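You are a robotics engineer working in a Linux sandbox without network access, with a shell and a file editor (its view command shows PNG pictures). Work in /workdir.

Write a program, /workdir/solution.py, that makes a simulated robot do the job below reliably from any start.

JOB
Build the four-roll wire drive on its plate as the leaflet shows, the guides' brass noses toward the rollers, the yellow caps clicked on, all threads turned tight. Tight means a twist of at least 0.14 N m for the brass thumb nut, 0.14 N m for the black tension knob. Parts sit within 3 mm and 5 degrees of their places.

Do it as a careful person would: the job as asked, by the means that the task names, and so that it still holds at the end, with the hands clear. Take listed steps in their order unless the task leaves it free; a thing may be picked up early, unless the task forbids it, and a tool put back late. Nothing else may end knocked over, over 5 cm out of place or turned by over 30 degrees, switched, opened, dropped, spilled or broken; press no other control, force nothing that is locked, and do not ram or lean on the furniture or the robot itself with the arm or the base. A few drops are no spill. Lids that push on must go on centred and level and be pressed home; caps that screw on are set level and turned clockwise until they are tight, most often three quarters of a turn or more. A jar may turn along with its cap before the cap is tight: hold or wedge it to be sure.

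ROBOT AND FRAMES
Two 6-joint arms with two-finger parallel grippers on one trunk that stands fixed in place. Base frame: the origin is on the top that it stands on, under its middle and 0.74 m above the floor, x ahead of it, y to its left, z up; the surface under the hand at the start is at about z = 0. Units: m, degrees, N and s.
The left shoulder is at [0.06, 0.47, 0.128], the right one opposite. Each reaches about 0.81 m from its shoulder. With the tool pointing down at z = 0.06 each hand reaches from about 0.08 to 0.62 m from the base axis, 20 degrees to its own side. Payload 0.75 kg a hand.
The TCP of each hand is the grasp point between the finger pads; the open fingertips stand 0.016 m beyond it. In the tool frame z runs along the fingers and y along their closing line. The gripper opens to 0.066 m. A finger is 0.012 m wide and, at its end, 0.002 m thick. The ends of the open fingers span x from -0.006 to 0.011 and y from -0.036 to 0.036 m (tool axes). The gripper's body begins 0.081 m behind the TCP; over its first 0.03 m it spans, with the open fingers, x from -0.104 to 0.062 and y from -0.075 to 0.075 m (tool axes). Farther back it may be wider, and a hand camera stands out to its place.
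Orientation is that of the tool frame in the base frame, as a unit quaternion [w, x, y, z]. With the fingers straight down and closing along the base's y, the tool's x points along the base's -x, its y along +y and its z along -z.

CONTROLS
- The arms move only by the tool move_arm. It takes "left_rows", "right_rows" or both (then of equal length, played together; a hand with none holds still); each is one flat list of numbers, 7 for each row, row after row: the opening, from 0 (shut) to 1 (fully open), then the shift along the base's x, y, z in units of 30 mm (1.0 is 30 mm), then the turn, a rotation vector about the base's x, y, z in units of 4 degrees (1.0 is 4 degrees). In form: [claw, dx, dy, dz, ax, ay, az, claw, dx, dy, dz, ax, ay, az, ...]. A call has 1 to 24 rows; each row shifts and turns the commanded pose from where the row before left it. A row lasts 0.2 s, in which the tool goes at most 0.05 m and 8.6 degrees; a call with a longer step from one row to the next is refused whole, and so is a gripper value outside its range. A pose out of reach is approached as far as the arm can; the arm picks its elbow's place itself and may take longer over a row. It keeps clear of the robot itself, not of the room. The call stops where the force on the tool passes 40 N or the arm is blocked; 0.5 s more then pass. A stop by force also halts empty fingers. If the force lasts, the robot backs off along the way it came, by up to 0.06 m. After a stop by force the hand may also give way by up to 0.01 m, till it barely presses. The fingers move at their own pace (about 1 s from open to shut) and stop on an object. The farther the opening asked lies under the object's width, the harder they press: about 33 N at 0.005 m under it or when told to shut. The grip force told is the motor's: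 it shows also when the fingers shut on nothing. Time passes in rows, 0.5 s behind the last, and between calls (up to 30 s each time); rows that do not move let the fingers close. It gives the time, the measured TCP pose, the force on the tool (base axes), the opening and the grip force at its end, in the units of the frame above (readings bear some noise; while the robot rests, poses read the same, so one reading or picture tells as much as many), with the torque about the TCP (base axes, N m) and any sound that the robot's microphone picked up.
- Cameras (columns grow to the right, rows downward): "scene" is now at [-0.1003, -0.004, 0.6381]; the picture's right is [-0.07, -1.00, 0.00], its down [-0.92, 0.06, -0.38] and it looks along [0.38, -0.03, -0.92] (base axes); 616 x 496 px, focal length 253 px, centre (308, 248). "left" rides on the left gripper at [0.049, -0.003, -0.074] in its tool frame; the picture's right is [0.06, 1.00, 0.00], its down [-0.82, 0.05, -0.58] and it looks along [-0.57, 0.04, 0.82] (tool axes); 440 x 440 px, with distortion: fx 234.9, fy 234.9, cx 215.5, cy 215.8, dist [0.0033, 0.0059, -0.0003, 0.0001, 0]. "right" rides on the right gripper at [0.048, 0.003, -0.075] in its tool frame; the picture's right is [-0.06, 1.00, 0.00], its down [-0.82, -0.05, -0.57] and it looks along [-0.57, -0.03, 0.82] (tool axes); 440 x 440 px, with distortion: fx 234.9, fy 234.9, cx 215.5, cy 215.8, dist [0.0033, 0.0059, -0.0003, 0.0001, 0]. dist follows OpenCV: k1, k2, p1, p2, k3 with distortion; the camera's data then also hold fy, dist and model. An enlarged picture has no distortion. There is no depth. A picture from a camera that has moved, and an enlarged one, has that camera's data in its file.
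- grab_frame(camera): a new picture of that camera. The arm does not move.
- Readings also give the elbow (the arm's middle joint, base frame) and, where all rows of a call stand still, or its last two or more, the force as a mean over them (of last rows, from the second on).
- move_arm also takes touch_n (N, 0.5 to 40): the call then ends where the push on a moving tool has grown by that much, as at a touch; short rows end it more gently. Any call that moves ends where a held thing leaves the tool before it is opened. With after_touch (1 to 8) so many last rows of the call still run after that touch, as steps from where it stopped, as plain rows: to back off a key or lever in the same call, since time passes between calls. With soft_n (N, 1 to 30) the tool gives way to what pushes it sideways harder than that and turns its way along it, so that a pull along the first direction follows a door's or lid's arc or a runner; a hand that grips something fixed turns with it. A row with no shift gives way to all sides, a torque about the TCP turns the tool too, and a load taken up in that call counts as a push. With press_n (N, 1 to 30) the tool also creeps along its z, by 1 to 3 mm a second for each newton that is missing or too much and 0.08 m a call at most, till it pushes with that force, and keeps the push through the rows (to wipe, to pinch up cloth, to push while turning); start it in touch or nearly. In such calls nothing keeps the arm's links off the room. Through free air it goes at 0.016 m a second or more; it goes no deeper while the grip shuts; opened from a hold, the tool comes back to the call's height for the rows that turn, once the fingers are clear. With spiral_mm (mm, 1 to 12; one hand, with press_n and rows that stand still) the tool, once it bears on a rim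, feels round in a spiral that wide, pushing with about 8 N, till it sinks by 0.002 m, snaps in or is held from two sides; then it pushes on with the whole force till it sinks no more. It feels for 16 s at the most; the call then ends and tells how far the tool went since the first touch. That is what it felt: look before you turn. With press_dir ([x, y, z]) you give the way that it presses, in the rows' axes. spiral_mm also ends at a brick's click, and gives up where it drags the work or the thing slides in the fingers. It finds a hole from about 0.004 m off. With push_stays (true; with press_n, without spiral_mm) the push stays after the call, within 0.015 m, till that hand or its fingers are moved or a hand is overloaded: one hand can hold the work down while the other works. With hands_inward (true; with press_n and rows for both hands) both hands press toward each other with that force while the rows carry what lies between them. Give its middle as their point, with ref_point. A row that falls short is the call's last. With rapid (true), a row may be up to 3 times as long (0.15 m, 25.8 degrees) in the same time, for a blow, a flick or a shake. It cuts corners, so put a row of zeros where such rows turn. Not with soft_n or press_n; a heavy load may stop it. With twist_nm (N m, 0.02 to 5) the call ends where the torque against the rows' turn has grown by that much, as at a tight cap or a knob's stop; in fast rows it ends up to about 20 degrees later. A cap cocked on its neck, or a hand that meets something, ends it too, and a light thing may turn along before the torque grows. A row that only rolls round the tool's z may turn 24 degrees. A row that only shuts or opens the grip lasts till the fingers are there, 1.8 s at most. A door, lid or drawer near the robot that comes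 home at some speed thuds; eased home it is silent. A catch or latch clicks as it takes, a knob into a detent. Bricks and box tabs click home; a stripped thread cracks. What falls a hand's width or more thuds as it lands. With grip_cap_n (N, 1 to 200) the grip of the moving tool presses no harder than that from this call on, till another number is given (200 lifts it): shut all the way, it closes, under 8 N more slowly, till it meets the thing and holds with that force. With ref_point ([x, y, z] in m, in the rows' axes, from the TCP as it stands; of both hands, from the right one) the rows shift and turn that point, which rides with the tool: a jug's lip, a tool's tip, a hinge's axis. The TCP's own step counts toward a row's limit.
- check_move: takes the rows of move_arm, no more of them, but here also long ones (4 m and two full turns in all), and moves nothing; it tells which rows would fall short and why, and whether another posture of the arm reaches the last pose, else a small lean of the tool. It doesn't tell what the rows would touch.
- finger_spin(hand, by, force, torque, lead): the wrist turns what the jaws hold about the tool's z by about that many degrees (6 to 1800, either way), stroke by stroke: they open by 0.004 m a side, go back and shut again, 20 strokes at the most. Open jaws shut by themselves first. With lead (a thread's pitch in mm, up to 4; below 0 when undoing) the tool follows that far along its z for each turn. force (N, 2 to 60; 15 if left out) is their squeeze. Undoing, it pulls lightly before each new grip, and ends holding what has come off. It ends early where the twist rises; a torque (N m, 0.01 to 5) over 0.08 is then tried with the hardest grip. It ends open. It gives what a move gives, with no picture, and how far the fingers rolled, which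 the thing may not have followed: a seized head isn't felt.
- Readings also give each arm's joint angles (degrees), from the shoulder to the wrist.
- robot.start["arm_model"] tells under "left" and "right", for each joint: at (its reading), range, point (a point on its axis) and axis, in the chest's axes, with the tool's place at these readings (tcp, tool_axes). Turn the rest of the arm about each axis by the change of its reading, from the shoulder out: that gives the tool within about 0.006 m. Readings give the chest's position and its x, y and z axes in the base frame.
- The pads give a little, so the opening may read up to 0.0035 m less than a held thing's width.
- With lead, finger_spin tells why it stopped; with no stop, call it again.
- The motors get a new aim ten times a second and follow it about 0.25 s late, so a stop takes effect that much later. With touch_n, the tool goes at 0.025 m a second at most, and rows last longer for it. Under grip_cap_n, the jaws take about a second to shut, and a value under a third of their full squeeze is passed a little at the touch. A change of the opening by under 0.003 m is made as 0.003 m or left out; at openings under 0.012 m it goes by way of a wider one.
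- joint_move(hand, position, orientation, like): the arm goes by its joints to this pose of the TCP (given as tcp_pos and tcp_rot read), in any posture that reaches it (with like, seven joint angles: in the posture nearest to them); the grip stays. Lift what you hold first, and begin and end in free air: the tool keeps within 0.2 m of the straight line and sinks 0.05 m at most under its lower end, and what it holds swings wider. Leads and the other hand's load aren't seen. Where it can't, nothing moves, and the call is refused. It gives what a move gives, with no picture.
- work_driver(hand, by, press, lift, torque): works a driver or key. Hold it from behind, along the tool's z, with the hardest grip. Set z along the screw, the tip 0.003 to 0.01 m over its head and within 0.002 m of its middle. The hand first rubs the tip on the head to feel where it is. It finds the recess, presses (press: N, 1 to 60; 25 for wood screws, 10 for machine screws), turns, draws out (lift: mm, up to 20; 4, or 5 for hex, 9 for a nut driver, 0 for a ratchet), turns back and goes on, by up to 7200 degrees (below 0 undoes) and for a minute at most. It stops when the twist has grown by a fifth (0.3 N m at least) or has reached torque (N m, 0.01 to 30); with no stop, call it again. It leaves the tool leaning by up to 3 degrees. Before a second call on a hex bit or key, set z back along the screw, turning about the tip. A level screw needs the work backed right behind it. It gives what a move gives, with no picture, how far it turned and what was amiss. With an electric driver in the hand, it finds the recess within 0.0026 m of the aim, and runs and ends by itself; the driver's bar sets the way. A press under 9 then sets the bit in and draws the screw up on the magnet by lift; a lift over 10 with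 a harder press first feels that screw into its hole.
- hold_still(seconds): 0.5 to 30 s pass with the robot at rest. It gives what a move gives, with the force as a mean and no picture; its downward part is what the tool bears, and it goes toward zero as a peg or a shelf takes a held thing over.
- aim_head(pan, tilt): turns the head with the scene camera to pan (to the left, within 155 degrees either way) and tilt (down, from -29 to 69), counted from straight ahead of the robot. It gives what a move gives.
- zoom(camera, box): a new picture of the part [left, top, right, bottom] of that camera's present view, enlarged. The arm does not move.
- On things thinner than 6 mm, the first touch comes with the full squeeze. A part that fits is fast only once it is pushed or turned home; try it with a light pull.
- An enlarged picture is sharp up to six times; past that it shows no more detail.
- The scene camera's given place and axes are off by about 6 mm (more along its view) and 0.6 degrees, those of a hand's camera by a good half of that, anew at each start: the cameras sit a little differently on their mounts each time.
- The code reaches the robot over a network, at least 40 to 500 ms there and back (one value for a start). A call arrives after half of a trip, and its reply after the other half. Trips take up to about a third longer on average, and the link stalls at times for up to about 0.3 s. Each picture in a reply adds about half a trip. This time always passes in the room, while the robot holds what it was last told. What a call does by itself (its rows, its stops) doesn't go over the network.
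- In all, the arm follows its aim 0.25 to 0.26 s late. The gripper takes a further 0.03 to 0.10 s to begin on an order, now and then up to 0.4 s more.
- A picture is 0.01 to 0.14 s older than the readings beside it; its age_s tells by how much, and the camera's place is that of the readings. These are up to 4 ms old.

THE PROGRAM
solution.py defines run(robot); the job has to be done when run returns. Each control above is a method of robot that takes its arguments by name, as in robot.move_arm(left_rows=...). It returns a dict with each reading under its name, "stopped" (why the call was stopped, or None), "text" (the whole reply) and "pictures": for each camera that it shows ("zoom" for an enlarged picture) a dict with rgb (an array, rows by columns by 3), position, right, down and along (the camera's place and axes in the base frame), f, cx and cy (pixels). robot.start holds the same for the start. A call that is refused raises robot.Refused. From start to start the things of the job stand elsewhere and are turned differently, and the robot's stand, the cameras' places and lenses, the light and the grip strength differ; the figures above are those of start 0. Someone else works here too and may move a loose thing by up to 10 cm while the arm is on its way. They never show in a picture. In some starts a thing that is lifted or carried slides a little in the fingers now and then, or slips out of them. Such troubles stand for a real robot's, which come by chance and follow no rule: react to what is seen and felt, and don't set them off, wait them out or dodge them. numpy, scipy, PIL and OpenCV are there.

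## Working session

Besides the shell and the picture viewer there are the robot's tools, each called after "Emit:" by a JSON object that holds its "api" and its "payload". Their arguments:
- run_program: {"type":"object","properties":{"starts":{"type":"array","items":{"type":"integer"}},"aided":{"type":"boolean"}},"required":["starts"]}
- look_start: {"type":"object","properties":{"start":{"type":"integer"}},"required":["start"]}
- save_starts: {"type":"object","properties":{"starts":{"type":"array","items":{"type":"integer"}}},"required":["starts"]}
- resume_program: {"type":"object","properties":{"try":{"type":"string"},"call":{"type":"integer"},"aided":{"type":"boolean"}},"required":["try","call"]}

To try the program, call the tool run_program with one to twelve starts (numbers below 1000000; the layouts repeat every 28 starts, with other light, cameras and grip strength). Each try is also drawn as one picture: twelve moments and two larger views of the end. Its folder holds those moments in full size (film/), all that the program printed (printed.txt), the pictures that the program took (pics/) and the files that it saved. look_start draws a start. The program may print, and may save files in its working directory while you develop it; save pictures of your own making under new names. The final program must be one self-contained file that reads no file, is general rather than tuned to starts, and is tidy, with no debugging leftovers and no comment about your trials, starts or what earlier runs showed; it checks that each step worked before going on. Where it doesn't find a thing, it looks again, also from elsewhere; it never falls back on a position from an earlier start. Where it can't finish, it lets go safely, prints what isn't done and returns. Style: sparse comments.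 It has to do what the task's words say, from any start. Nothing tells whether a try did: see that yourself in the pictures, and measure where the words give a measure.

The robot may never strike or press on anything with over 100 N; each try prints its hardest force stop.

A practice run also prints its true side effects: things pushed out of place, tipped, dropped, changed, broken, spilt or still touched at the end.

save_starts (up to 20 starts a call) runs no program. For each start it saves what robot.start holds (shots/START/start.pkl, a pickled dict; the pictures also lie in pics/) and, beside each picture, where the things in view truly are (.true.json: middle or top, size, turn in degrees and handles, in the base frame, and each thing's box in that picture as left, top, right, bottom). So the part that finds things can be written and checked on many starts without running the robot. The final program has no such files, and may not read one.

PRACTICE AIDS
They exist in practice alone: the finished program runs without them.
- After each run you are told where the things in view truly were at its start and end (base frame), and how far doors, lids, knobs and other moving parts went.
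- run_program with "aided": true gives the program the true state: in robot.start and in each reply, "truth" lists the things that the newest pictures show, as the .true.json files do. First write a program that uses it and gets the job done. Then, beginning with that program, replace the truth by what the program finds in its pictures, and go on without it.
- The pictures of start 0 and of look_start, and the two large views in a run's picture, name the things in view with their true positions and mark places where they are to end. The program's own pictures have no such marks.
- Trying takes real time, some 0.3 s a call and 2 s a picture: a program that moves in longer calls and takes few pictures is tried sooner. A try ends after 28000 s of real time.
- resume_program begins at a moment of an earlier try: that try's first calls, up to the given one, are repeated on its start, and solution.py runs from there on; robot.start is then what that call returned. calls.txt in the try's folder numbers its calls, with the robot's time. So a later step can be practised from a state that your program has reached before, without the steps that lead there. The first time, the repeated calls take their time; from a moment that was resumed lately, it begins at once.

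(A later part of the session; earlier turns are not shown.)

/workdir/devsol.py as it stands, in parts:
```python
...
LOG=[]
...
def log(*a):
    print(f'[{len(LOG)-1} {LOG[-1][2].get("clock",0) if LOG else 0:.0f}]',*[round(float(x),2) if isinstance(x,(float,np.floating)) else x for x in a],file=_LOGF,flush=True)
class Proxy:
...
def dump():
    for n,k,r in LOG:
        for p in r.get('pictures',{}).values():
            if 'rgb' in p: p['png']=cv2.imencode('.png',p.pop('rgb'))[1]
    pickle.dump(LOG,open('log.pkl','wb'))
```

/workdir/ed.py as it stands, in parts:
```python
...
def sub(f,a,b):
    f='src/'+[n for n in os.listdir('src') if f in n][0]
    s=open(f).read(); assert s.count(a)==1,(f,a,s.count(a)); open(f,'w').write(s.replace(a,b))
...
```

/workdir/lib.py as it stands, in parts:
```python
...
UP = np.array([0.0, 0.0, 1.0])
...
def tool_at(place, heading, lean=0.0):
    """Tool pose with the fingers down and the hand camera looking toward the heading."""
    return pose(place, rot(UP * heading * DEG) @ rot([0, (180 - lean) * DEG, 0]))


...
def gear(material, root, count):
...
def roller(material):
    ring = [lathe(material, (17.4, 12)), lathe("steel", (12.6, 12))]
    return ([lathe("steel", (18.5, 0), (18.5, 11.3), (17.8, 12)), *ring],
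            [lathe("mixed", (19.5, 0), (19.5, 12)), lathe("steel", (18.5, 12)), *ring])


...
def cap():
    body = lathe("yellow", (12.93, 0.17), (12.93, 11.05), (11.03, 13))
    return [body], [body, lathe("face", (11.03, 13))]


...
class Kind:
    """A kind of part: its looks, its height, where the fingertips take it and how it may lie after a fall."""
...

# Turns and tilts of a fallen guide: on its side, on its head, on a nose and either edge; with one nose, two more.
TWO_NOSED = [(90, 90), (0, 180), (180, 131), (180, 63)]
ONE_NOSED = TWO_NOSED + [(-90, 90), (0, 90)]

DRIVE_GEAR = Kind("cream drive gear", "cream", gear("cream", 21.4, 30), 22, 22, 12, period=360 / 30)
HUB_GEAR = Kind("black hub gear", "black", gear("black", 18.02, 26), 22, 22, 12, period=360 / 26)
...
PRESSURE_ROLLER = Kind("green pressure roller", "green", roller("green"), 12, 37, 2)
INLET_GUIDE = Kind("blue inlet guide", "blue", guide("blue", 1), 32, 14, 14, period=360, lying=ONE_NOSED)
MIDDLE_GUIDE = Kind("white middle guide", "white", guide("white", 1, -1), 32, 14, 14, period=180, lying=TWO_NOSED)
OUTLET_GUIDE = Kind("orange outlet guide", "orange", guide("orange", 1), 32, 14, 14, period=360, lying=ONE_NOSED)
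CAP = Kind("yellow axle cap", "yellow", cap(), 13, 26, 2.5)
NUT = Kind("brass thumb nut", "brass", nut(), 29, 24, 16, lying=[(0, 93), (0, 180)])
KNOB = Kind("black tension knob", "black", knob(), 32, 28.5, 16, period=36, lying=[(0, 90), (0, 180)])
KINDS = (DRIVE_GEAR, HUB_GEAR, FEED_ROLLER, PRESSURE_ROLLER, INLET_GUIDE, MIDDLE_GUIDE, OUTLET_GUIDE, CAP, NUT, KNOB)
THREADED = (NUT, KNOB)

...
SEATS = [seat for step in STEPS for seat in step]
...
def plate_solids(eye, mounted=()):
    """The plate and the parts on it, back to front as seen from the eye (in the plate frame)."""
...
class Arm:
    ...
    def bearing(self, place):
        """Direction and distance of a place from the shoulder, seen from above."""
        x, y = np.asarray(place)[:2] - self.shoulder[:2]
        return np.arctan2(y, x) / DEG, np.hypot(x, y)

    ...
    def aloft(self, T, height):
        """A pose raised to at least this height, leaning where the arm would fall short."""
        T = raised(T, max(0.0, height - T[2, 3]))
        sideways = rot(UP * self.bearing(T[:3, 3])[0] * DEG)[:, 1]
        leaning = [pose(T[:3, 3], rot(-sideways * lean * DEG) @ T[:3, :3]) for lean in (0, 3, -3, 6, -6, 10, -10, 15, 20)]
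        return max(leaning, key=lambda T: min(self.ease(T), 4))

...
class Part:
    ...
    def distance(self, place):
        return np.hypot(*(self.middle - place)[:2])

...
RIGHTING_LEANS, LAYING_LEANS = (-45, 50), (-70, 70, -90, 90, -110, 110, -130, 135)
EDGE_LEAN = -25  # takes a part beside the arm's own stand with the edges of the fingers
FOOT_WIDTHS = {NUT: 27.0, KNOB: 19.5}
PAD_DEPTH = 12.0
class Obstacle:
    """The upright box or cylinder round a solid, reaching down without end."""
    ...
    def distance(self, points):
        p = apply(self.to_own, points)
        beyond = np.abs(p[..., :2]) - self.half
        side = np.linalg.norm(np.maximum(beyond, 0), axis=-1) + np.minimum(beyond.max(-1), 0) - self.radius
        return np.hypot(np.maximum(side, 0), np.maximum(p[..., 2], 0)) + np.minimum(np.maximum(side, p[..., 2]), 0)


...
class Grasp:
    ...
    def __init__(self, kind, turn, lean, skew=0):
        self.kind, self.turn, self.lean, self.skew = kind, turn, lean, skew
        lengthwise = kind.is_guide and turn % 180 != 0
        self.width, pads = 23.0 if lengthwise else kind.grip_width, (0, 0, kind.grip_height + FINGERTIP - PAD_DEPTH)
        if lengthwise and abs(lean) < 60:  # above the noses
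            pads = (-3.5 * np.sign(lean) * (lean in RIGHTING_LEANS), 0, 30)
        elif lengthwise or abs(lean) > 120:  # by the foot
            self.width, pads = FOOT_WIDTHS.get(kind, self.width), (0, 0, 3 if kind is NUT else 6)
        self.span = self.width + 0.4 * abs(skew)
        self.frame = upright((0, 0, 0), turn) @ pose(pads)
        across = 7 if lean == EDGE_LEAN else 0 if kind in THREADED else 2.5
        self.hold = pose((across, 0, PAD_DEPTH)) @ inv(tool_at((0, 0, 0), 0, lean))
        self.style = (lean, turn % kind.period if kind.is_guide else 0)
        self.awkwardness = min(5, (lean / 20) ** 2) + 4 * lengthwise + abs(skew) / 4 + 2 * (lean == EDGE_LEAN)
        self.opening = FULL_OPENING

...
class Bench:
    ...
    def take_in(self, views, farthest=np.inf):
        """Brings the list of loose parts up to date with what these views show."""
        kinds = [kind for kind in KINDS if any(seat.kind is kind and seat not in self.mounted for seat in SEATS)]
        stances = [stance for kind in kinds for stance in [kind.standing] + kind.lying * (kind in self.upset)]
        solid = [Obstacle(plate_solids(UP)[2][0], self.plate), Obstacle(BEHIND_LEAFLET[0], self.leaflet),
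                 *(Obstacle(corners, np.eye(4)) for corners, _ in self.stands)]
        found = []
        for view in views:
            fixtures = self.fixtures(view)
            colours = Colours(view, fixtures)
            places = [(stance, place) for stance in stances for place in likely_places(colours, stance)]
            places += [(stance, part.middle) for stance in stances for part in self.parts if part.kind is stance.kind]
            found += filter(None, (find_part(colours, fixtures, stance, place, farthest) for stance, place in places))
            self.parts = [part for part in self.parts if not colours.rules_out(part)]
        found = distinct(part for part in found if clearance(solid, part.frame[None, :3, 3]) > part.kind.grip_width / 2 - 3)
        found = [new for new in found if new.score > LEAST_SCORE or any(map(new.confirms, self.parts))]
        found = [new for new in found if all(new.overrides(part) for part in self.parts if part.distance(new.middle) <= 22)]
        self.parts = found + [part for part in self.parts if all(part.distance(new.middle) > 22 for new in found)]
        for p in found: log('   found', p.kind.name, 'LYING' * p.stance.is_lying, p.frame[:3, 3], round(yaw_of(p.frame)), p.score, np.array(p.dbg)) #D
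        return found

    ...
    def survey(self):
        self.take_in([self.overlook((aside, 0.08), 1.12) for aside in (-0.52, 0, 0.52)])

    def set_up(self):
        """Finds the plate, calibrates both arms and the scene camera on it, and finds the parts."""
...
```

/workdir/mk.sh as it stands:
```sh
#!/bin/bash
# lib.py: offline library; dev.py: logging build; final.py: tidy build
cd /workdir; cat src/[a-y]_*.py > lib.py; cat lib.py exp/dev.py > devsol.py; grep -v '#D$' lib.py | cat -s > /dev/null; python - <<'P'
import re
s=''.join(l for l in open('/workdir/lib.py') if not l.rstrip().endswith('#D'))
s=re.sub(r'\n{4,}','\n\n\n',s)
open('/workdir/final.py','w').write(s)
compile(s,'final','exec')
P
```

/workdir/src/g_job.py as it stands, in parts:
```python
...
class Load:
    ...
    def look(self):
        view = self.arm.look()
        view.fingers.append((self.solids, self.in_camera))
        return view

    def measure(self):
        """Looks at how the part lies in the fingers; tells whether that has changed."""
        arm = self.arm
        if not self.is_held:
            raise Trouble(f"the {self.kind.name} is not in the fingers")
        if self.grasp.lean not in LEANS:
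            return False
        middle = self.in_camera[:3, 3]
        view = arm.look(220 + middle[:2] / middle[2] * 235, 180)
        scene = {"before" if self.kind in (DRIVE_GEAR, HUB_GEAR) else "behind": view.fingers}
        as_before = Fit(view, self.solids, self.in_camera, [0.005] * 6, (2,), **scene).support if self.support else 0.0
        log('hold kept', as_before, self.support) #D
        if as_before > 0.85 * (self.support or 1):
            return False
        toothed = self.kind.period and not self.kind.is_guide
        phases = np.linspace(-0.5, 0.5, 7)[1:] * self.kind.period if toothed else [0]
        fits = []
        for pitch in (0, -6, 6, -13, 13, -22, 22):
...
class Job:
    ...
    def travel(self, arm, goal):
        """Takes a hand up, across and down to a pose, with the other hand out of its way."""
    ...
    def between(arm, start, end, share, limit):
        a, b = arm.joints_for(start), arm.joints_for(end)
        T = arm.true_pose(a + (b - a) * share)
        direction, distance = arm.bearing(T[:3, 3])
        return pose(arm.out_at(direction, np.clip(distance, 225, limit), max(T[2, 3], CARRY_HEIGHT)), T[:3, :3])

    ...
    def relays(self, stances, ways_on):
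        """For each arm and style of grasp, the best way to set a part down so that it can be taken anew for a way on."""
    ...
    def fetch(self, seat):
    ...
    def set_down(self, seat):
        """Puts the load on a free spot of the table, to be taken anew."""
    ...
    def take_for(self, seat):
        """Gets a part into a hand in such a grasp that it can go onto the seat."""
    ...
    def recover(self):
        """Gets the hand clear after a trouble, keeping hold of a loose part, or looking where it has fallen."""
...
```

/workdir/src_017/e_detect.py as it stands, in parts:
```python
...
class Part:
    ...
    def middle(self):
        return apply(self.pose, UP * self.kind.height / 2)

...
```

```bash
cd /workdir && cat src/d_arm.py; cat exp/tip.py
```

```text
# ---------------------------------------------------------------- arms

FULL_OPENING = 66.0
FINGERTIP = 16.0
OUT_OF_REACH = "out of reach"
LEAST_FOLD = 8 * DEG  # an elbow that has gone through straight does not come back
LEARNING = np.array([0.3, 0.35, 0.3, 0.15, 0.15, 0.2])
STIFFNESS = np.array([205, 205, 205, 60, 60, 60]) * 1000.0

# Points on the gripper in the tool frame: the box that the robot keeps off the arm's stand; its rail, camera and bracket.
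HAND_BOX = np.array([(x, y, z) for x in (-20, 32) for y in range(-62, 63, 31) for z in (-72, -126, -180)]
                    + [(x, y, FINGERTIP) for x in (-2, 8) for y in (-40, 40)])
HAND = np.array([(x, y, -81) for x in (-30, 30) for y in range(-75, 76, 25)]
                + [(x, y, z) for x, z in ((48, -70), (70, -62), (70, -110)) for y in (-18, 0, 18)]
                + [(x, y, z) for x in (-104, -65) for y in (-50, 0, 50) for z in (-81, -140)], float)


class Trouble(Exception):
    """A step went wrong in a way that a fresh attempt may mend."""


class Arm:
    """One soft arm. Its poses are true ones: the motors' readings corrected by the calibration."""

    def __init__(self, robot, side, sounds):
        start = robot.start
        model = start["arm_model"][side]
        chest = np.array(start["chest position"])
        shoulder, elbow, wrist = (np.array(model["point"])[[1, 3, 5]] + chest) * 1000
        tcp = (model["tcp"] + chest) * 1000
        self.robot, self.side, self.hand = robot, side, 1 if side == "right" else -1
        self.shoulder, self.sounds = shoulder, sounds
        self.links = [np.linalg.norm(b - a) for a, b in ((shoulder, elbow), (elbow, wrist), (wrist, tcp))]
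        outward = rot(UP * self.hand * model["at"][0] * DEG)[:, 0]
        self.bend = np.arctan2((elbow - shoulder) @ outward, (elbow - shoulder)[2]) - model["at"][1] * DEG
        tool = pose(tcp, Rotation.from_matrix(np.array(model["tool_axes"]).T).as_matrix())
        self.reported_mount = inv(tool) @ View(start["pictures"][side]).reported
        self.mount = self.reported_mount
        self.errors = np.zeros(9)
        self.aim = tool
        self.park = tool_at((300, shoulder[1], 200), 0)
        self.learnt_lags = np.zeros((2, 6))
        self.tcp_as_read = np.zeros(3)
        self.opening = FULL_OPENING
        self.refused = []
        self.read(start)

    def forward(self, q):
        upper, fore, tool = self.links
        waist = rot(UP * self.hand * q[0])
        forearm = waist @ rot([0, q[1] + q[2], 0])
        turn = forearm @ rot(UP * self.hand * q[3]) @ rot([0, q[4], 0]) @ rot(UP * self.hand * q[5])
        elbow = self.shoulder + waist @ [np.sin(q[1] + self.bend), 0, np.cos(q[1] + self.bend)] * upper
        return pose(elbow + forearm[:, 2] * fore + turn[:, 2] * tool, turn)

    def inverse(self, T):
        upper, fore, tool = self.links
        wrist = T[:3, 3] - T[:3, 2] * tool - self.shoulder
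        swing = np.arctan2(wrist[1], wrist[0])
        fold = np.arccos(np.clip((wrist @ wrist - upper ** 2 - fore ** 2) / (2 * upper * fore), -1, np.cos(LEAST_FOLD)))
        rise = np.arctan2(np.hypot(*wrist[:2]), wrist[2]) - np.arctan2(fore * np.sin(fold), upper + fore * np.cos(fold))
        R = (rot(UP * swing) @ rot([0, rise + fold, 0])).T @ T[:3, :3]
        return np.array([self.hand * swing, rise - self.bend, fold + self.bend, self.hand * np.arctan2(R[1, 2], R[0, 2]),
                         np.arccos(np.clip(R[2, 2], -1, 1)), self.hand * np.arctan2(R[2, 1], -R[2, 0])])

    def misreading(self, q, errors=None):
        """How far the joints truly stand from their readings: fixed offsets and sag under gravity."""
        errors = self.errors if errors is None else errors
        upper, fore, tool = np.sin([q[1] + self.bend, q[1] + q[2], q[1] + q[2] + q[4]])
        sag = [0, errors[6] * (upper + fore - 1.5), errors[7] * (fore - 1), 0, errors[8] * tool, 0]
        return (errors[:6] + sag) * DEG

    def true_pose(self, q, errors=None):
        return self.forward(q + self.misreading(q, errors))

    def joints_for(self, T):
        q = self.inverse(T)
        return q - self.misreading(q - self.misreading(q))

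    @property
    def tool(self):
        return self.true_pose(self.q)

    def ease(self, T):
        """Roughly the degrees by which a pose keeps off the stretched arm, the joints' limits and the robot's body."""
        if any(are_near(T, refused, 10, 6) for refused in self.refused):
            return -9.0
        q = self.joints_for(T) / DEG
        fold = min(q[2], self.inverse(T)[2] / DEG) - self.bend / DEG
        as_read = self.forward(q * DEG)
        box = apply(as_read, HAND_BOX)
        out = np.hypot(*(box - self.shoulder)[:, :2].T)
        off_stand = min(np.maximum(out - radius, box[:, 2] - top).min() for radius, top in ((106, 116), (60, 200)))
        off_pole = np.hypot(*apply(as_read, HAND)[:, :2].T).min() - 55
        return min(fold - 12, 168 - q[2], 67 - q[1], q[1] + 70, 121 - q[4], q[4] - 15, 168 - abs(q[5]),
                   100 - abs(q[3]), 130 - abs(q[0]), off_stand / 2, off_pole / 2)

    def bearing(self, place):
        """Direction and distance of a place from the shoulder, seen from above."""
        x, y = np.asarray(place)[:2] - self.shoulder[:2]
        return np.arctan2(y, x) / DEG, np.hypot(x, y)

    def out_at(self, direction, distance, height):
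        return np.r_[self.shoulder[:2] + distance * np.array([np.cos(direction * DEG), np.sin(direction * DEG)]), height]

    def jacobian(self, q, point=(0, 0, 0)):
        here = apply(self.forward(q), point)
        return np.array([apply(self.forward(q + step), point) - here for step in 1e-5 * np.eye(6)]).T / 1e-5

    def lags(self, q):
        """Where friction and weight leave each joint beside its command: after turning down, and up."""
        load = self.bearing(self.forward(q)[:, 3])[1] / 500
        droop = np.array([0, 1.2 * load, 0.45, 0, 0, 0])
        slack = np.array([0.28, 0.3 + 0.42 * load, 0.45, 0.12, 0.15, 0.28])
        return np.array([droop + slack, droop - slack]) * DEG + self.learnt_lags

    def resting(self, q):
        """The command under which the joints stay at q without strain."""
        return q - self.lags(q).mean(0)

    def read(self, reply):
        self.reply = reply
        self.sounds += re.findall(r"snap|pop|crack", " ".join(re.findall(r"heard:.*", reply.get("text", ""))))
        q = np.array(reply[f"{self.side}_joint angles"])[[0, 1, 3, 4, 5, 6]] * DEG
        tcp = np.array(reply[f"{self.side}_tcp_pos"]) * 1000
        self.q = q + np.linalg.pinv(self.jacobian(q)) @ (tcp - apply(self.forward(q), self.tcp_as_read))
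        self.width = reply[f"{self.side}_width"] * 1000
        self.twist = reply[f"{self.side}_moment"][2]
        self.force = np.array(reply[f"{self.side}_ft_force"]) #D

    def rows(self, steps):
        return np.c_[np.full(len(steps), self.opening / FULL_OPENING), np.array(steps) / np.repeat([30, 4 * DEG], 3)]

    def steps(self, commands):
        """The shifts and turns that lead from the present command through these joint commands."""
        poses = [self.aim, *map(self.forward, commands)]
        return [np.r_[(b - a)[:3, 3], rotvec(b[:3, :3] @ a[:3, :3].T)] for a, b in zip(poses, poses[1:])]

    def reaches(self, T):
        """Whether the arm can come down to a pose; near its limits the robot is asked."""
        if self.ease(T) > 12:
            return True
        start, end = (self.joints_for(self.aloft(T, 180)) for T in (self.tool, T))
        way_down = [self.resting(self.joints_for(raised(T, height))) for height in (40, 0)]
        rows = self.rows(self.steps([*np.linspace(start, end, 6), *way_down]))
        verdict = self.robot.check_move(**{f"{self.side}_rows": rows.ravel().tolist()})["text"]
        if re.search(r"fall short: row [\d, ]*[78]", verdict) and "other arm" not in verdict:
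            log('REFUSED', self.side, T[:3, 3], self.ease(T), verdict[:130]) #D
            self.refused.append(T)
            return False
        return True

    def play(self, steps, **options):
        """Plays steps as rows; gives the reason if the arm did not get through them."""
        for batch in np.array_split(self.rows(steps), (len(steps) + 23) // 24):
            self.read(self.robot.move_arm(**{f"{self.side}_rows": batch.ravel().tolist()}, **options))
            if self.reply["stopped"] or OUT_OF_REACH in self.reply["text"]:
                self.aim = self.forward(self.resting(self.q))
                return self.reply["stopped"] or OUT_OF_REACH
        return None

    def send(self, commands):
        """Plays joint commands as rows, cutting up those that are too long for one."""
        steps = []
        for step in self.steps(commands):
            pieces = int(max(np.linalg.norm(step[:3]) / 49, np.linalg.norm(step[3:]) / (8.5 * DEG))) + 1
            steps += [step / pieces] * pieces
        self.aim = self.forward(commands[-1])
        reason = self.play(steps)
        if reason == OUT_OF_REACH:
            self.refused.append(self.true_pose(commands[-1] + self.lags(commands[-1]).mean(0)))
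        if reason:
            raise Trouble(f"the {self.side} arm did not get there: {reason}")

    def follow(self, path, free=True):
        """Leads the joints that have to move along a path, each command ahead by its lag, and relaxes them at the end."""
        commands, way, start, before, held = [], np.zeros(6), self.q, self.q, self.inverse(self.aim)
        for q in path:
            moving = np.abs(q - before) > 0.03 * DEG
            way, before = np.where(moving, np.sign(q - before), way), np.where(moving, q, before)
            down, up = self.lags(q)
            commands.append(np.select([way < 0, way > 0], [q - down, q - up], held))
        self.send(commands + 2 * commands[-1:] + [np.where(way, self.resting(q), held)])
        if free:
            stuck = np.abs(self.q - start) < 0.3 * np.abs(q - start) - 0.03 * DEG
            lesson = LEARNING * (1 + 1.5 * stuck) * np.clip(self.q - q, -0.3 * DEG, 0.3 * DEG)
            self.learnt_lags = np.clip(self.learnt_lags + lesson * [way < 0, way > 0], -0.6 * DEG, 0.6 * DEG)
        log('   follow', self.side, len(path), 'q', (self.q / DEG).round(0), 'way', way, 'lag', (self.q - commands[-1]) / DEG, 'dq', (self.q - q) / DEG, 'err', self.forward(self.q)[:3, 3] - self.forward(q)[:3, 3]) #D

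    def glide(self, *poses, speed=42.0, free=True):
        """Moves by the joints through the poses at so many mm a row, slowing down at the end."""
        path, start = [], self.q
        for goal in poses:
            end = self.joints_for(goal)
            knots = [self.forward(start + (end - start) * share) for share in np.linspace(0, 1, 7)]
            steps = np.array([step_of(inv(a) @ b) for a, b in zip(knots, knots[1:])]).reshape(6, 2, 3)
            count = int((np.linalg.norm(steps, axis=2) * 6 / [speed, 7.5 * DEG]).max()) + 1
            path += [start + (end - start) * share for share in np.arange(1, count + 1) / count]
            stride, start = (end - start) / count, end
        self.follow(path[:-1] + [end - 0.25 * stride, end], free)

    def inch(self, shift, point, spin=0.0, run_up=False):
        """Shifts a point of the tool a little, by the shoulder and the wrist, whose joints stick the least."""
        step = np.zeros(6)
        step[[1, 3, 4]] = np.linalg.solve(self.jacobian(self.q, point)[:, [1, 3, 4]], shift)
        step[5] = -self.hand * spin * DEG
        step[np.abs(step) < np.array([0, 0.06, 0, 0.08, 0.08, 0.4]) * DEG] = 0
        too_short = (np.abs(step) < 0.27 * DEG) * [0, 0, 0, 1, 1, 0]
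        back = -np.sign(step) * too_short * 0.6 * DEG
        self.follow([self.q + step + back] * (2 if run_up and back.any() else 0) + [self.q + step])

    def sinking(self, point):
        """How a point of the tool moves for each mm that the shoulder alone lowers it."""
        way = self.jacobian(self.q, point)[:, 1]
        return way / -way[2]

    def sink(self, depth, point):
        """Lowers a point of the tool by the shoulder alone, so that no other joint can jerk it aside."""
        step = np.eye(6)[1] * depth / -self.jacobian(self.q, point)[2, 1]
        self.follow([self.q + step * share for share in np.linspace(0, 1, int(abs(depth) / 4) + 2)[1:]], free=False)

    def press(self, force, point, wiggle=0.0):
        """Pushes straight down with a point of the tool, circling by so many mm meanwhile, and relaxes again."""
        down, up = self.lags(self.q)
        rest = self.resting(self.q)
        strain = -force * self.jacobian(self.q, point)[2] / STIFFNESS
        strain[1:3] += (down - up)[1:3] / 2
        phases = np.arange(10 if wiggle else 0) * np.pi / 4
        circle = np.outer(np.cos(phases), np.eye(6)[3]) + np.outer(np.sin(phases), np.eye(6)[4])
        self.send([rest + 0.5 * strain, rest + strain, *(rest + strain + circle * wiggle / self.links[2]),
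                   rest + strain, rest + strain])
        self.relax()

    def relax(self):
        self.send([self.resting(self.q)])

    @property
    def roll(self):
        """The wrist's roll in degrees, growing clockwise."""
        return self.hand * self.inverse(self.aim)[5] / DEG

    def roll_to(self, roll, **options):
        """Rolls the wrist alone; gives the reason if it stopped short."""
        by = roll - self.roll
        count = int(abs(by) / 20) + 1
        self.aim = self.aim @ upright((0, 0, 0), by)
        return self.play([np.r_[0, 0, 0, self.aim[:3, 2] * by * DEG / count]] * count, **options)

    def aloft(self, T, height):
        """A pose raised to at least this height, leaning where the arm would fall short."""
        T = raised(T, max(0.0, height - T[2, 3]))
        sideways = rot(UP * self.bearing(T[:3, 3])[0] * DEG)[:, 1]
        leaning = [pose(T[:3, 3], rot(-sideways * lean * DEG) @ T[:3, :3]) for lean in (0, 3, -3, 6, -6, 10, -10, 15, 20)]
        return max(leaning, key=lambda T: min(self.ease(T), 4))

    def back_off(self, height):
        """Lifts the hand from wherever a stop has left its command, and takes the command up again."""
        turn = rotvec(self.aloft(raised(self.tool, height), 0)[:3, :3] @ self.tool[:3, :3].T)
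        self.play([np.r_[UP * height, turn] / 6] * 6)
        self.jump(self.aloft(self.tool, 0))

    def jump(self, T):
        """Goes by the joints to a pose in free air, which also makes the command known exactly."""
        q = self.resting(self.joints_for(T))
        aim = self.forward(q)
        x, y, z, w = Rotation.from_matrix(aim[:3, :3]).as_quat()
        self.read(self.robot.joint_move(hand=self.side, position=(aim[:3, 3] / 1000).tolist(), orientation=[w, x, y, z],
                                        like=np.insert(q / DEG, 2, 0).tolist()))
        self.aim = aim

    def grip(self, opening):
        self.opening = opening
        self.send([self.inverse(self.aim)])

    def look(self, middle=(220, 220), size=440):
        """A picture of a square of the hand camera's view, with the camera's true pose."""
        left, top = (int(np.clip(c - size / 2, 0, 440 - size)) for c in middle)
        reply = self.robot.zoom(camera=self.side, box=[left, top, left + size, top + size])
        view = View(reply["pictures"]["zoom"])
        view.q = self.q = self.inverse(view.reported @ inv(self.reported_mount))
        tcp = apply(inv(self.forward(self.q)), np.array(self.reply[f"{self.side}_tcp_pos"]) * 1000)
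        self.tcp_as_read += 0.3 * np.clip(tcp - self.tcp_as_read, -0.7, 0.7)
        view.pose = self.tool @ self.mount
        view.fingers = [(fingers(self.width), inv(self.mount))]
        return view



def run(robot):
    robot=Proxy(robot)
    try:
        j=Job(robot); b=j.bench; b.set_up()
        for seat in [SEATS[k] for k in (9,10,14,16,11)]:
          try:
            j.tried.clear(); b.upset.clear()
            j.fetch(seat); arm=j.arm
            T=raised(arm.tool,55-arm.tool[2,3])
            opts=[T@pose(turn=rot(np.array(v)*DEG)) for v in ((50,0,0),(-50,0,0))]
            opts=[raised(o,max(0,12-clearance(b.obstacles(),apply(o,HAND)))) for o in opts]
            arm.glide(raised(T,40),max(opts,key=lambda o:min(arm.ease(o),5)-o[2,3]/50))
            j.load=None; arm.grip(60); arm.glide(raised(T,90))
            b.upset.add(seat.kind); j.travel(arm,arm.park); b.survey()
            log('TIPPED',seat.name,[(p.stance.is_lying,p.middle,round(p.score,2)) for p in b.parts if p.kind is seat.kind],{str((t['centre'],t.get('tilt'))) for e in LOG[-3:] for t in e[2].get('truth',[]) if t['name']==seat.kind.name})
            pk=j.picks
            for attempt in range(3):
                try:
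                    if attempt: j.recover()
                    if not j.load and any(p.stance.is_lying and p.kind is seat.kind for p in b.parts):
                        keep=[p.middle for p in b.parts if p.kind is seat.kind and not p.stance.is_lying]
                        j.picks=lambda p:{} if any(p.distance(m)<15 for m in keep) else pk(p)
                    j.take_for(seat); log('RIGHTED',seat.name); break
                except Trouble as t: log('TROUBLE',t)
            j.picks=pk
            if j.load: j.set_down(seat)
          except Trouble as t: log('TROUBLE outer',t); j.recover()
        log('DONE')
    except Exception: log(traceback.format_exc())
    finally: dump()
```

```bash
cd /workdir && cat exp/dev.py && cat vt.py && cat ed.py && cat src/c_fit.py
```

```text
import pickle, time, traceback
np.set_printoptions(suppress=True,precision=2,linewidth=250)
LOG=[]
_LOGF=open('dev.txt','w')
def log(*a):
    print(f'[{len(LOG)-1} {LOG[-1][2].get("clock",0) if LOG else 0:.0f}]',*[round(float(x),2) if isinstance(x,(float,np.floating)) else x for x in a],file=_LOGF,flush=True)
class Proxy:
    def __init__(s,r): s._r=r; s.start=r.start; s.Refused=r.Refused; LOG.append(('start',{},r.start))
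    def __getattr__(s,n):
        def f(**k):
            r=getattr(s._r,n)(**k); LOG.append((n,k,r))
            extra=[l for l in r['text'].split('\n') if not l.startswith(('clock','left_','right_','chest','head pan','left joints allow','right joints allow','stops so far')) ] if n not in('zoom','grab_frame','check_move') else []
            if extra: log('TEXT',n,extra)
            return r
        return f
def dump():
    for n,k,r in LOG:
        for p in r.get('pictures',{}).values():
            if 'rgb' in p: p['png']=cv2.imencode('.png',p.pop('rgb'))[1]
    pickle.dump(LOG,open('log.pkl','wb'))
from lib import *
import pickle,glob
from PIL import Image
np.set_printoptions(suppress=True,precision=2,linewidth=220)
def load(run): return pickle.load(open(glob.glob(f'/workdir/runs/{run:03d}_*/log.pkl')[0],'rb'))
def pic(e): return list(e[2]['pictures'].values())[0]
def tile(ims,cols,out,labels=None):
    w=max(i.shape[1] for i in ims); h=max(i.shape[0] for i in ims)
    rows=(len(ims)+cols-1)//cols
    o=np.zeros((h*rows,w*cols,3),np.uint8)
    for k,i in enumerate(ims):
        i=np.ascontiguousarray(i).copy()
        if labels is not None: cv2.putText(i,str(labels[k]),(3,14),0,0.5,(255,255,0),1)
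        o[(k//cols)*h:(k//cols)*h+i.shape[0],(k%cols)*w:(k%cols)*w+i.shape[1]]=i
    Image.fromarray(o).save('/workdir/v/'+out+'.png')
def draw(view,fits,s=1,gam=0.7):
    im=cv2.resize((255*(view.rgb/255.)**gam).astype('u1'),None,fx=s,fy=s)
    for f in fits:
        if not hasattr(f,'line'): continue
        px=(view.project(apply(f.T,f.line.points))+0.5)*s-0.5
        for p,g in zip(np.round(px).astype(int),f.good):
            if 0<=p[1]<im.shape[0] and 0<=p[0]<im.shape[1]: im[p[1],p[0]]=(0,255,0) if g else (255,0,255)
    return im
def readT(r,h):
    q=r[h+'_tcp_rot']; return pose(np.array(r[h+'_tcp_pos'])*1e3,Rotation.from_quat([*q[1:],q[0]]).as_matrix())
def pic(e):
    p=dict(list(e[2]['pictures'].values())[0])
    if 'png' in p: p['rgb']=cv2.imdecode(p['png'],1)
    return p

def load(run,start='*'):
    L=pickle.load(open(glob.glob(f'/workdir/runs/{run:03d}_start{start}/log.pkl')[0],'rb'))
    for p in L[0][2].get('pictures',{}).values():
        if 'png' in p: p['rgb']=cv2.imdecode(p['png'],1)
    return L

import lib
lib.log=lambda *a:None
class Replay:
    class Refused(Exception): pass
    def __init__(s,L): s.L=L; s.i=0; s.start=L[0][2]
    def __getattr__(s,n):
        if n.startswith('__'): raise AttributeError(n)
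        def f(**k):
            s.i+=1
            while s.L[s.i][0]!=n: s.i+=1
            e=s.L[s.i]; r=dict(e[2])
            if n=='zoom': r['pictures']={'zoom':pic(e)}
            return r
        return f
def replay(run,start):
    """Job after set_up, cached."""
    import os
    L=load(run,start); j=Job(Replay(L)); j.bench.set_up(); return L,j
def handview(L,i,arm):
    k=i-1
    while arm.side+'_width' not in L[k][2]: k-=1
    arm.read(L[k][2]); arm.robot.i=i-1; return arm.look()
def flat(view,T,z,half=27,res=0.08,rings=(),gain=None):
    """picture laid on plane z of the part at camera pose T"""
    import copy; v=copy.copy(view); v.pose=inv(T); xs=np.arange(-half,half,res)
    im=from_above(v,v.rgb,z,xs,xs); lo,hi=np.percentile(im,[1,97 if gain is None else gain]); im=np.clip((im-lo)/(hi-lo)*255,0,255).astype('u1'); c=len(xs)//2
    for r in range(1,int(half)):
        for dx,dy in((1,0),(-1,0),(0,1),(0,-1)):
            cv2.circle(im,(int(round(c+dx*r/res)),int(round(c+dy*r/res))),2 if r%5==0 else 1,(255,0,0) if r%5==0 else (0,255,0),-1)
    return im
def commands(L,arm):
    """yields (index, joint commands of rows, q after (reading), precise q or None)"""
    aim=None
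    for i,(n,k,r) in enumerate(L):
        if n=='joint_move' and k['hand']==arm.side:
            o=k['orientation']; aim=pose(np.array(k['position'])*1e3,Rotation.from_quat([*o[1:],o[0]]).as_matrix())
        if n=='move_arm' and arm.side+'_rows' in k:
            C=[]
            for row in np.reshape(k[arm.side+'_rows'],(-1,7)):
                aim=pose(aim[:3,3]+row[1:4]*30,rot(row[4:]*4*DEG)@aim[:3,:3]); C.append(arm.inverse(aim))
            arm.read(r); q=arm.q; p=None
            if i+1<len(L) and L[i+1][0]=='zoom' and L[i+1][1]['camera']==arm.side:
                P=L[i+1][2]['pictures']['zoom']; ax=np.array([P[k] for k in ("right","down","along")],float).T
                p=arm.inverse(pose(np.array(P['position'])*1e3,Rotation.from_matrix(ax).as_matrix())@inv(arm.reported_mount))
            yield i,np.array(C),q,p
import os; os.chdir('/workdir')
def sub(f,a,b):
    f='src/'+[n for n in os.listdir('src') if f in n][0]
    s=open(f).read(); assert s.count(a)==1,(f,a,s.count(a)); open(f,'w').write(s.replace(a,b))
def between(f,a,b,new):
    f='src/'+[n for n in os.listdir('src') if f in n][0]
    s=open(f).read(); assert s.count(a)==1,(f,a,s.count(a)); i=s.index(a); j=s.index(b,i) if b else len(s); open(f,'w').write(s[:i]+new+s[j:])
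# ---------------------------------------------------------------- fitting shapes to pictures

class View:
    """An undistorted picture with its lens and the camera pose that the robot reports."""

    def __init__(self, picture):
        self.rgb = np.asarray(picture["rgb"])
        self.smooth = cv2.GaussianBlur(self.rgb.astype(np.float32), (0, 0), 0.7)
        self.size = np.array(self.rgb.shape[1::-1])
        self.f = picture["f"]
        self.centre = np.array([picture["cx"], picture["cy"]]) - 0.5
        axes = np.array([picture[k] for k in ("right", "down", "along")], float).T
        self.reported = pose(np.array(picture["position"]) * 1000, Rotation.from_matrix(axes).as_matrix())

    def project(self, points):
        return points[..., :2] / np.maximum(points[..., 2:], 5.0) * self.f + self.centre

    def contains(self, pixels, margin=0):
        return np.all((pixels >= margin) & (pixels <= self.size - 1 - margin), axis=-1)

    def sample(self, pixels):
        grid = pixels.reshape(len(pixels), -1, 2).astype(np.float32)
        found = cv2.remap(self.smooth, grid, None, cv2.INTER_LINEAR, borderMode=cv2.BORDER_REPLICATE)
        return found.reshape(*pixels.shape[:-1], 3)


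def contrast_table():
    """For each pair of materials, the colour direction that rises from the first to the second."""
    table = np.zeros((len(MATERIALS), len(MATERIALS), 3))
    for i, (inner, inner_spread) in enumerate(MATERIALS.values()):
        for j, (outer, outer_spread) in enumerate(MATERIALS.values()):
            if inner is None or outer is None:
                continue
            change = np.subtract(outer, inner)
            spread = np.outer(inner, inner) * inner_spread ** 2 + np.outer(outer, outer) * outer_spread ** 2
            way = np.linalg.solve(spread + 150 * np.eye(3), change)
            if way @ change > 1.5:
                table[i, j] = way / np.linalg.norm(way)
    return table


CONTRAST = contrast_table()
MATERIAL_INDEX = {name: i for i, name in enumerate(MATERIALS)}


def paint(view, bodies):
    """Paints convex solids back to front; gives the picture of their numbers and their hulls."""
    numbers = np.zeros(view.rgb.shape[:2], np.int16)
    hulls = []
    for solids, T in bodies:
        for corners, _ in solids:
            points = apply(T, corners)
            pixels = view.project(points)
            order = cv2.convexHull(pixels.astype(np.float32), returnPoints=False)[:, 0]
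            hulls.append((corners[order], pixels[order], points[order, 2]))
            if points[:, 2].max() > 5:
                cv2.fillConvexPoly(numbers, np.round(pixels[order] * 8).astype(np.int32), len(hulls), shift=3)
    return numbers, hulls


class Outline:
    """Points along the visible, contrasting silhouettes of a body at pose T in the camera frame."""

    def __init__(self, view, solids, T, behind=(), before=(), ground="table", spacing=3.0, gap=2.0):
        bodies = [*behind, (solids, T), *before]
        numbers, hulls = paint(view, bodies)
        material = np.array([MATERIAL_INDEX[ground]] + [MATERIAL_INDEX[m] for body, _ in bodies for _, m in body])
        first = sum(len(body) for body, _ in behind)
        points, normals, owner = [np.zeros((0, 3))], [np.zeros((0, 2))], [np.zeros(0, int)]
        for k in range(first, first + len(solids)):
            corners, pixels, depth = hulls[k]
            sides = np.roll(pixels, -1, 0) - pixels
            length = np.hypot(*sides.T) + 1e-9
            usable = length * (np.minimum(depth, np.roll(depth, -1)) > 5)
            ends = np.cumsum(usable)
            along = np.arange(spacing / 2, ends[-1], spacing)
            i = np.searchsorted(ends, along)
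            j = (i + 1) % len(pixels)
            share = 1 - (ends[i] - along) / length[i]
            share = share * depth[i] / (share * depth[i] + (1 - share) * depth[j])
            points.append(corners[i] + (corners[j] - corners[i]) * share[:, None])
            normals.append(sides[i][:, ::-1] * [1, -1] / length[i, None])
            owner.append(np.full(len(i), k + 1))
        points, normals, owner = map(np.concatenate, (points, normals, owner))
        pixels = view.project(apply(T, points))
        seen = view.contains(pixels, 2 * gap + 1)
        points, normals, owner, pixels = points[seen], normals[seen], owner[seen], pixels[seen]
        inner, outer, beyond = (numbers[tuple(np.round(pixels + normals * d).astype(int).T[::-1])]
                                for d in (-gap, 0.6 * gap, 1.6 * gap))
        way = CONTRAST[material[owner], material[outer]]
        keep = (material[inner] == material[owner]) & (outer < owner) & (material[beyond] == material[outer])
        any_colour = np.isin([material[owner], material[outer]], [MATERIAL_INDEX["face"], MATERIAL_INDEX["side"]]).any(0)
        usable = (material[owner] != material[outer]) & (np.maximum(material[owner], material[outer]) < MATERIAL_INDEX["mixed"])
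        keep &= way.any(1) | any_colour & usable
        self.view = view
        self.points, self.normals, self.pixels, self.way = points[keep], normals[keep], pixels[keep], way[keep]
        self.solid = owner[keep] - first - 1

    def __len__(self):
        return len(self.points)

    def rise(self, change):
        """Changes of colour (points by candidates by 3) as measured along the contrast expected at each point."""
        return np.where(self.way.any(1)[:, None], np.einsum("nkc,nc->nk", change, self.way), np.linalg.norm(change, axis=2))

    def scores(self, pixels, reach):
        """How well each candidate set of pixels (points by candidates by 2) lies on edges."""
        across = self.normals[:, None] * reach
        return np.tanh(self.rise(self.view.sample(pixels + across) - self.view.sample(pixels - across)) / 40).mean(0)

    def edges(self, reach):
        """Offset along each normal to the most likely edge, and its steepness."""
        steps = np.arange(-reach - 1.5, reach + 1.6, 0.5)
        profile = self.view.sample(self.pixels[:, None] + steps[:, None] * self.normals[:, None])
        slope = self.rise(profile[:, 4:] - profile[:, :-4]) / 2
        low, mid, high = slope[:, :-2], slope[:, 1:-1], slope[:, 2:]
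        steps = steps[3:-3]
        merit = mid * (mid >= low) * (mid >= high) * np.exp(-0.5 * (steps / reach) ** 2)
        best = np.arange(len(mid)), merit.argmax(1)
        bend = np.minimum(low[best] - 2 * mid[best] + high[best], -1e-6)
        offset = steps[best[1]] + np.clip(0.25 * (low[best] - high[best]) / bend, -0.25, 0.25)
        return offset, mid[best] * (merit[best] > 0)

    def jacobian(self, T):
        """Pixels of motion along each normal for a small step of the body in its own frame."""
        p = apply(T, self.points)
        pull = np.c_[self.normals, -(self.normals * p[:, :2]).sum(1) / p[:, 2]] * self.view.f / p[:, 2:] @ T[:3, :3]
        return np.c_[pull, np.cross(self.points, pull)]


class Fit:
    """Refines a body's pose in the camera frame. Spread is the prior's in the body frame (mm, degrees)."""

    def __init__(self, view, solids, T, spread, reaches=(6, 4, 2.5, 2), prior=None, around=None, **scene):
        prior = T if prior is None else prior
        belief = np.diag(1 / (np.array(spread, float) * [1, 1, 1, DEG, DEG, DEG]) ** 2)
        self.T, self.support, self.count, self.information = T, 0.0, 0, belief
        for reach in reaches:
            line = Outline(view, solids, T, **scene, **(around(T) if around else {}))
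            if len(line) < 12:
                self.support, self.count = 0.0, 0
                return
            offset, steepness = line.edges(reach)
            found = line.pixels + line.normals * offset[:, None]
            trust = np.clip((steepness - 1.0) / 8, 0, 1)
            for scale in (reach, reach / 2, reach / 3, reach / 4):
                miss = ((found - view.project(apply(T, line.points))) * line.normals).sum(1)
                weight = trust / (1 + (miss / scale) ** 2) ** 2
                J = line.jacobian(T)
                self.information = J.T @ (J * weight[:, None]) + belief
                T = T @ nudge(np.linalg.solve(self.information, J.T @ (weight * miss) - belief @ step_of(inv(prior) @ T)))
            self.good = (np.abs(miss) < 1.0) & (steepness > 2.0)
            self.T, self.support, self.count = T, self.good.mean(), int(self.good.sum())
            self.line, self.found, self.weight = line, found, weight


def sweep(view, solids, poses, reach, stride=2.0, **scene):
    """Slides the outline of each candidate pose over the picture; gives the best pose and its score."""
    offsets = np.arange(-reach, reach + 0.1, stride)
    shifts = np.stack(np.meshgrid(offsets, offsets), -1).reshape(-1, 2)
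    best, best_score = poses[0], -1.0
    for T in poses:
        line = Outline(view, solids, T, spacing=5.0, **scene)
        if len(line) < 8:
            continue
        scores = line.scores(line.pixels[:, None] + shifts, stride)
        if scores.max() > best_score:
            middle = apply(T, line.points).mean(0)
            moved = middle + np.r_[shifts[scores.argmax()] * middle[2] / view.f, 0]
            best, best_score = pose(moved - middle) @ T, scores.max()
    return best, best_score
```

```bash
cd /workdir && ls runs | tr '\n' ' ' | cut -c1-2500; echo; grep -h "TROUBLE" runs/0{16,17,18,19,20,22}_*/dev.txt | grep -i "left\b.*tool\|leaves\|slipp\|not in the f\|no longer" | cut -c1-220 | head -30
```

```text
002_start0 003_start0 004_start0 005_start0 006_start1 006_start2 006_start3 007_start0 008_start0 008_start1 009_start10 009_start11 009_start12 009_start13 009_start2 009_start3 009_start4 009_start5 009_start6 009_start7 009_start8 009_start9 010_start2 010_start3 011_start2 012_start10 012_start3 012_start4 013_start10 013_start2 013_start3 014_start10 014_start2 014_start3 015_start10 015_start2 015_start3 015_start4 016_start12 016_start2 016_start4 016_start7 017_start12 017_start4 017_start5 017_start7 018_start12 019_start12 019_start3 019_start6 019_start8 020_start0 020_start1 020_start12 020_start2 020_start3 020_start5 020_start8 020_start9 021_start0 022_start0 022_start10 022_start11 022_start12 022_start13 022_start2 022_start6 022_start7 

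[423 564] TROUBLE yellow axle cap (rear left) the right arm did not get there: stopped in row 4 (right hand): the force on the tool passed its limit at 45 N (the readings are from after the stop); the commanded pose is n
[96 180] TROUBLE black hub gear (front right) the left arm did not get there: stopped in row 5 (left hand): the held thing left the tool; the commanded pose is now the measured one
[170 329] TROUBLE black hub gear (rear right) the left arm did not get there: stopped in row 6 (left hand): the held thing left the tool; the commanded pose is now the measured one
[209 350] TROUBLE red feed roller (front right) the right arm did not get there: stopped in row 6 (right hand): the held thing left the tool; the commanded pose is now the measured one
[60 98] TROUBLE black hub gear (front left) the left arm did not get there: stopped in row 5 (left hand): the held thing left the tool; the commanded pose is now the measured one
[517 676] TROUBLE brass thumb nut (front left) the right arm did not get there: stopped in row 5 (right hand): the held thing left the tool; the commanded pose is now the measured one
[282 624] TROUBLE the right arm did not get there: stopped in row 5 (right hand): the held thing left the tool; the commanded pose is now the measured one
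[282 597] TROUBLE outer the left arm did not get there: stopped in row 10 (left hand): the held thing left the tool; the commanded pose is now the measured one
[523 1068] TROUBLE the left arm did not get there: stopped in row 4 (left hand): the held thing left the tool; the commanded pose is now the measured one
[558 1160] TROUBLE the right arm did not get there: stopped in row 12 (right hand): the held thing left the tool; the commanded pose is now the measured one
[560 0] TROUBLE outer the orange outlet guide is not in the fingers
[50 92] TROUBLE outer the left arm did not get there: stopped in row 5 (left hand): the held thing left the tool; the commanded pose is now the measured one
[117 243] TROUBLE outer the left arm did not get there: stopped in row 22 (left hand): the held thing left the tool; the commanded pose is now the measured one
[79 130] TROUBLE black hub gear (front left) the right arm did not get there: stopped in row 5 (right hand): the held thing left the tool; the commanded pose is now the measured one
[290 444] TROUBLE green pressure roller (rear left) the right arm did not get there: stopped in row 6 (right hand): the held thing left the tool; the commanded pose is now the measured one
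[304 466] TROUBLE green pressure roller (rear left) the right arm did not get there: stopped in row 6 (right hand): the held thing left the tool; the commanded pose is now the measured one
[171 276] TROUBLE red feed roller (front left) the left arm did not get there: stopped in row 6 (left hand): the held thing left the tool; the commanded pose is now the measured one
[147 221] TROUBLE black hub gear (rear right) the left arm did not get there: stopped in row 5 (left hand): the held thing left the tool; the commanded pose is now the measured one
[127 185] TROUBLE black hub gear (rear left) the left arm did not get there: stopped in row 5 (left hand): the held thing left the tool; the commanded pose is now the measured one
[178 258] TROUBLE red feed roller (front left) the right arm did not get there: stopped in row 5 (right hand): the held thing left the tool; the commanded pose is now the measured one
[260 375] TROUBLE green pressure roller (rear left) the left arm did not get there: stopped in row 5 (left hand): the held thing left the tool; the commanded pose is now the measured one
[160 256] TROUBLE black hub gear (rear right) the left arm did not get there: stopped in row 7 (left hand): the held thing left the tool; the commanded pose is now the measured one
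[291 523] TROUBLE green pressure roller (rear right) the right arm did not get there: stopped in row 5 (right hand): the held thing left the tool; the commanded pose is now the measured one
[535 941] TROUBLE brass thumb nut (front left) the left arm did not get there: stopped in row 6 (left hand): the held thing left the tool; the commanded pose is now the measured one
```

```bash
cd /workdir && cp -r src src_022 && python - <<'P'
from ed import *
sub('bench','Obstacle(plate_solids(UP)[2][0], self.plate)','Obstacle(plate_solids(UP)[0][0], self.plate)')
between('shapes','DRIVE_GEAR = Kind','INLET_GUIDE = Kind','''DRIVE_GEAR = Kind("cream drive gear", "cream", gear("cream", 21.4, 30), 22, 22, 12, period=360 / 30, lying=ROUND + [(0, 134)])
HUB_GEAR = Kind("black hub gear", "black", gear("black", 18.02, 26), 22, 22, 12, period=360 / 26, lying=ROUND + [(0, 125)])
FEED_ROLLER = Kind("red feed roller", "red", roller("red"), 12, 37, 2, lying=ROUND)
PRESSURE_ROLLER = Kind("green pressure roller", "green", roller("green"), 12, 37, 2, lying=ROUND)
''')
sub('shapes','cap(), 13, 26, 2.5)','cap(), 13, 26, 2.5, lying=ROUND)')
sub('shapes','period=36, lying=[(0, 90), (0, 180)])','period=36, lying=ROUND)')
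sub('shapes','''# Turns and tilts of a fallen guide: on its side, on its head, on a nose and either edge; with one nose, two more.
''','''# Turns and tilts of a fallen part: on its side or its head; a guide also on a nose and either edge, or on its back.
ROUND = [(0, 90), (0, 180)]
''')
sub('grasp','FOOT_WIDTHS = {NUT: 27.0, KNOB: 19.5}','FEET = {DRIVE_GEAR: (45.5, 4.7), HUB_GEAR: (38.8, 4.7), NUT: (27.0, 3), KNOB: (19.5, 6)}  # width and height')
sub('grasp','''        elif lengthwise or abs(lean) > 120:  # by the foot
            self.width, pads = FOOT_WIDTHS.get(kind, self.width), (0, 0, 3 if kind is NUT else 6)
''','''        elif lengthwise or abs(lean) > (60 if kind in GEARS else 120):  # by the foot
            self.width, height = FEET.get(kind, (self.width, 6))
            pads = (0, 0, height)
        elif lean in RIGHTING_LEANS:
            pads += 1.5 * UP
''')
sub('shapes','THREADED = (NUT, KNOB)','GEARS, THREADED = (DRIVE_GEAR, HUB_GEAR), (NUT, KNOB)')
sub('job','if self.kind in (DRIVE_GEAR, HUB_GEAR) else','if self.kind in GEARS else')
P
cat > exp/flip.py <<'P'


def run(robot):
    robot=Proxy(robot)
    try:
        j=Job(robot); b=j.bench; b.set_up()
        def truth(kind):
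            return {str((np.round(np.array(t['centre'])*1e3),t.get('tilt'))) for e in LOG[-4:] for t in e[2].get('truth',[]) if t['name']==kind.name}
        for seat in [SEATS[k] for k in FLIP]:
          try:
            kind=seat.kind; b.upset={kind}; j.tried.clear(); j.relayed=[]
            wo,pk=j.ways_on,j.picks
            for stance in kind.lying[:2]:
                class Any(dict):
                    def __contains__(s,k): return True
                    def __missing__(s,k): return (0,)
                def ways(seat):
                    yield {}
                    yield j.relays([stance],Any())
                j.ways_on=ways
                ti=b.take_in
                if stance is kind.lying[1]:
                    j.picks=lambda p:pk(p) if p.stance.is_lying else {}
                j.fetch(seat); j.set_down(seat); arm=j.arm
                part=j.relayed[-1]
                d=arm.bearing(part.middle)[0]
                arm.opening=66
                for h in (0,70):
                    j.travel(arm,arm.aloft(tool_at((*part.middle[:2],70),d+h),0)); b.take_in([arm.look()],230)
                log('LAID',kind.name,part.middle,truth(kind))
                j.travel(arm,arm.park); b.survey()
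            j.ways_on=wo
            j.picks=lambda p:pk(p) if any(p.distance(r.middle)<30 for r in j.relayed) else {}
            for attempt in range(3):
                try:
                    if attempt: j.recover()
                    j.take_for(seat); log('RIGHTED',seat.name,truth(kind)); break
                except Trouble as t: log('TROUBLE',t)
            j.picks=pk
            if j.load: j.set_down(seat)
          except Trouble as t: log('TROUBLE outer',t); j.recover()
          j.ways_on,j.picks=wo,pk
        log('DONE')
    except Exception: log(traceback.format_exc())
    finally: dump()
P
./mk.sh; grep -n "self.picks" src/g_job.py
```

```text
140:                there = self.picks(part)
164:                    for part in self.bench.parts if part.kind is seat.kind for key, (cost, grasp) in self.picks(part).items()]
```

```bash
cd /workdir && sed -i 's/pk(p) if p.stance.is_lying else {}/pk(p) if p.stance.is_lying or p not in b.parts else {}/; s/pk(p) if any(p.distance/pk(p) if p not in b.parts or any(p.distance/' exp/flip.py && (cat lib.py exp/dev.py exp/flip.py; echo "FLIP=(5,12,1,0)") > solution.py && python -c "
import solution as s
print([x.name for x in s.SEATS][12])"
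```

```text
yellow axle cap (rear left)
```

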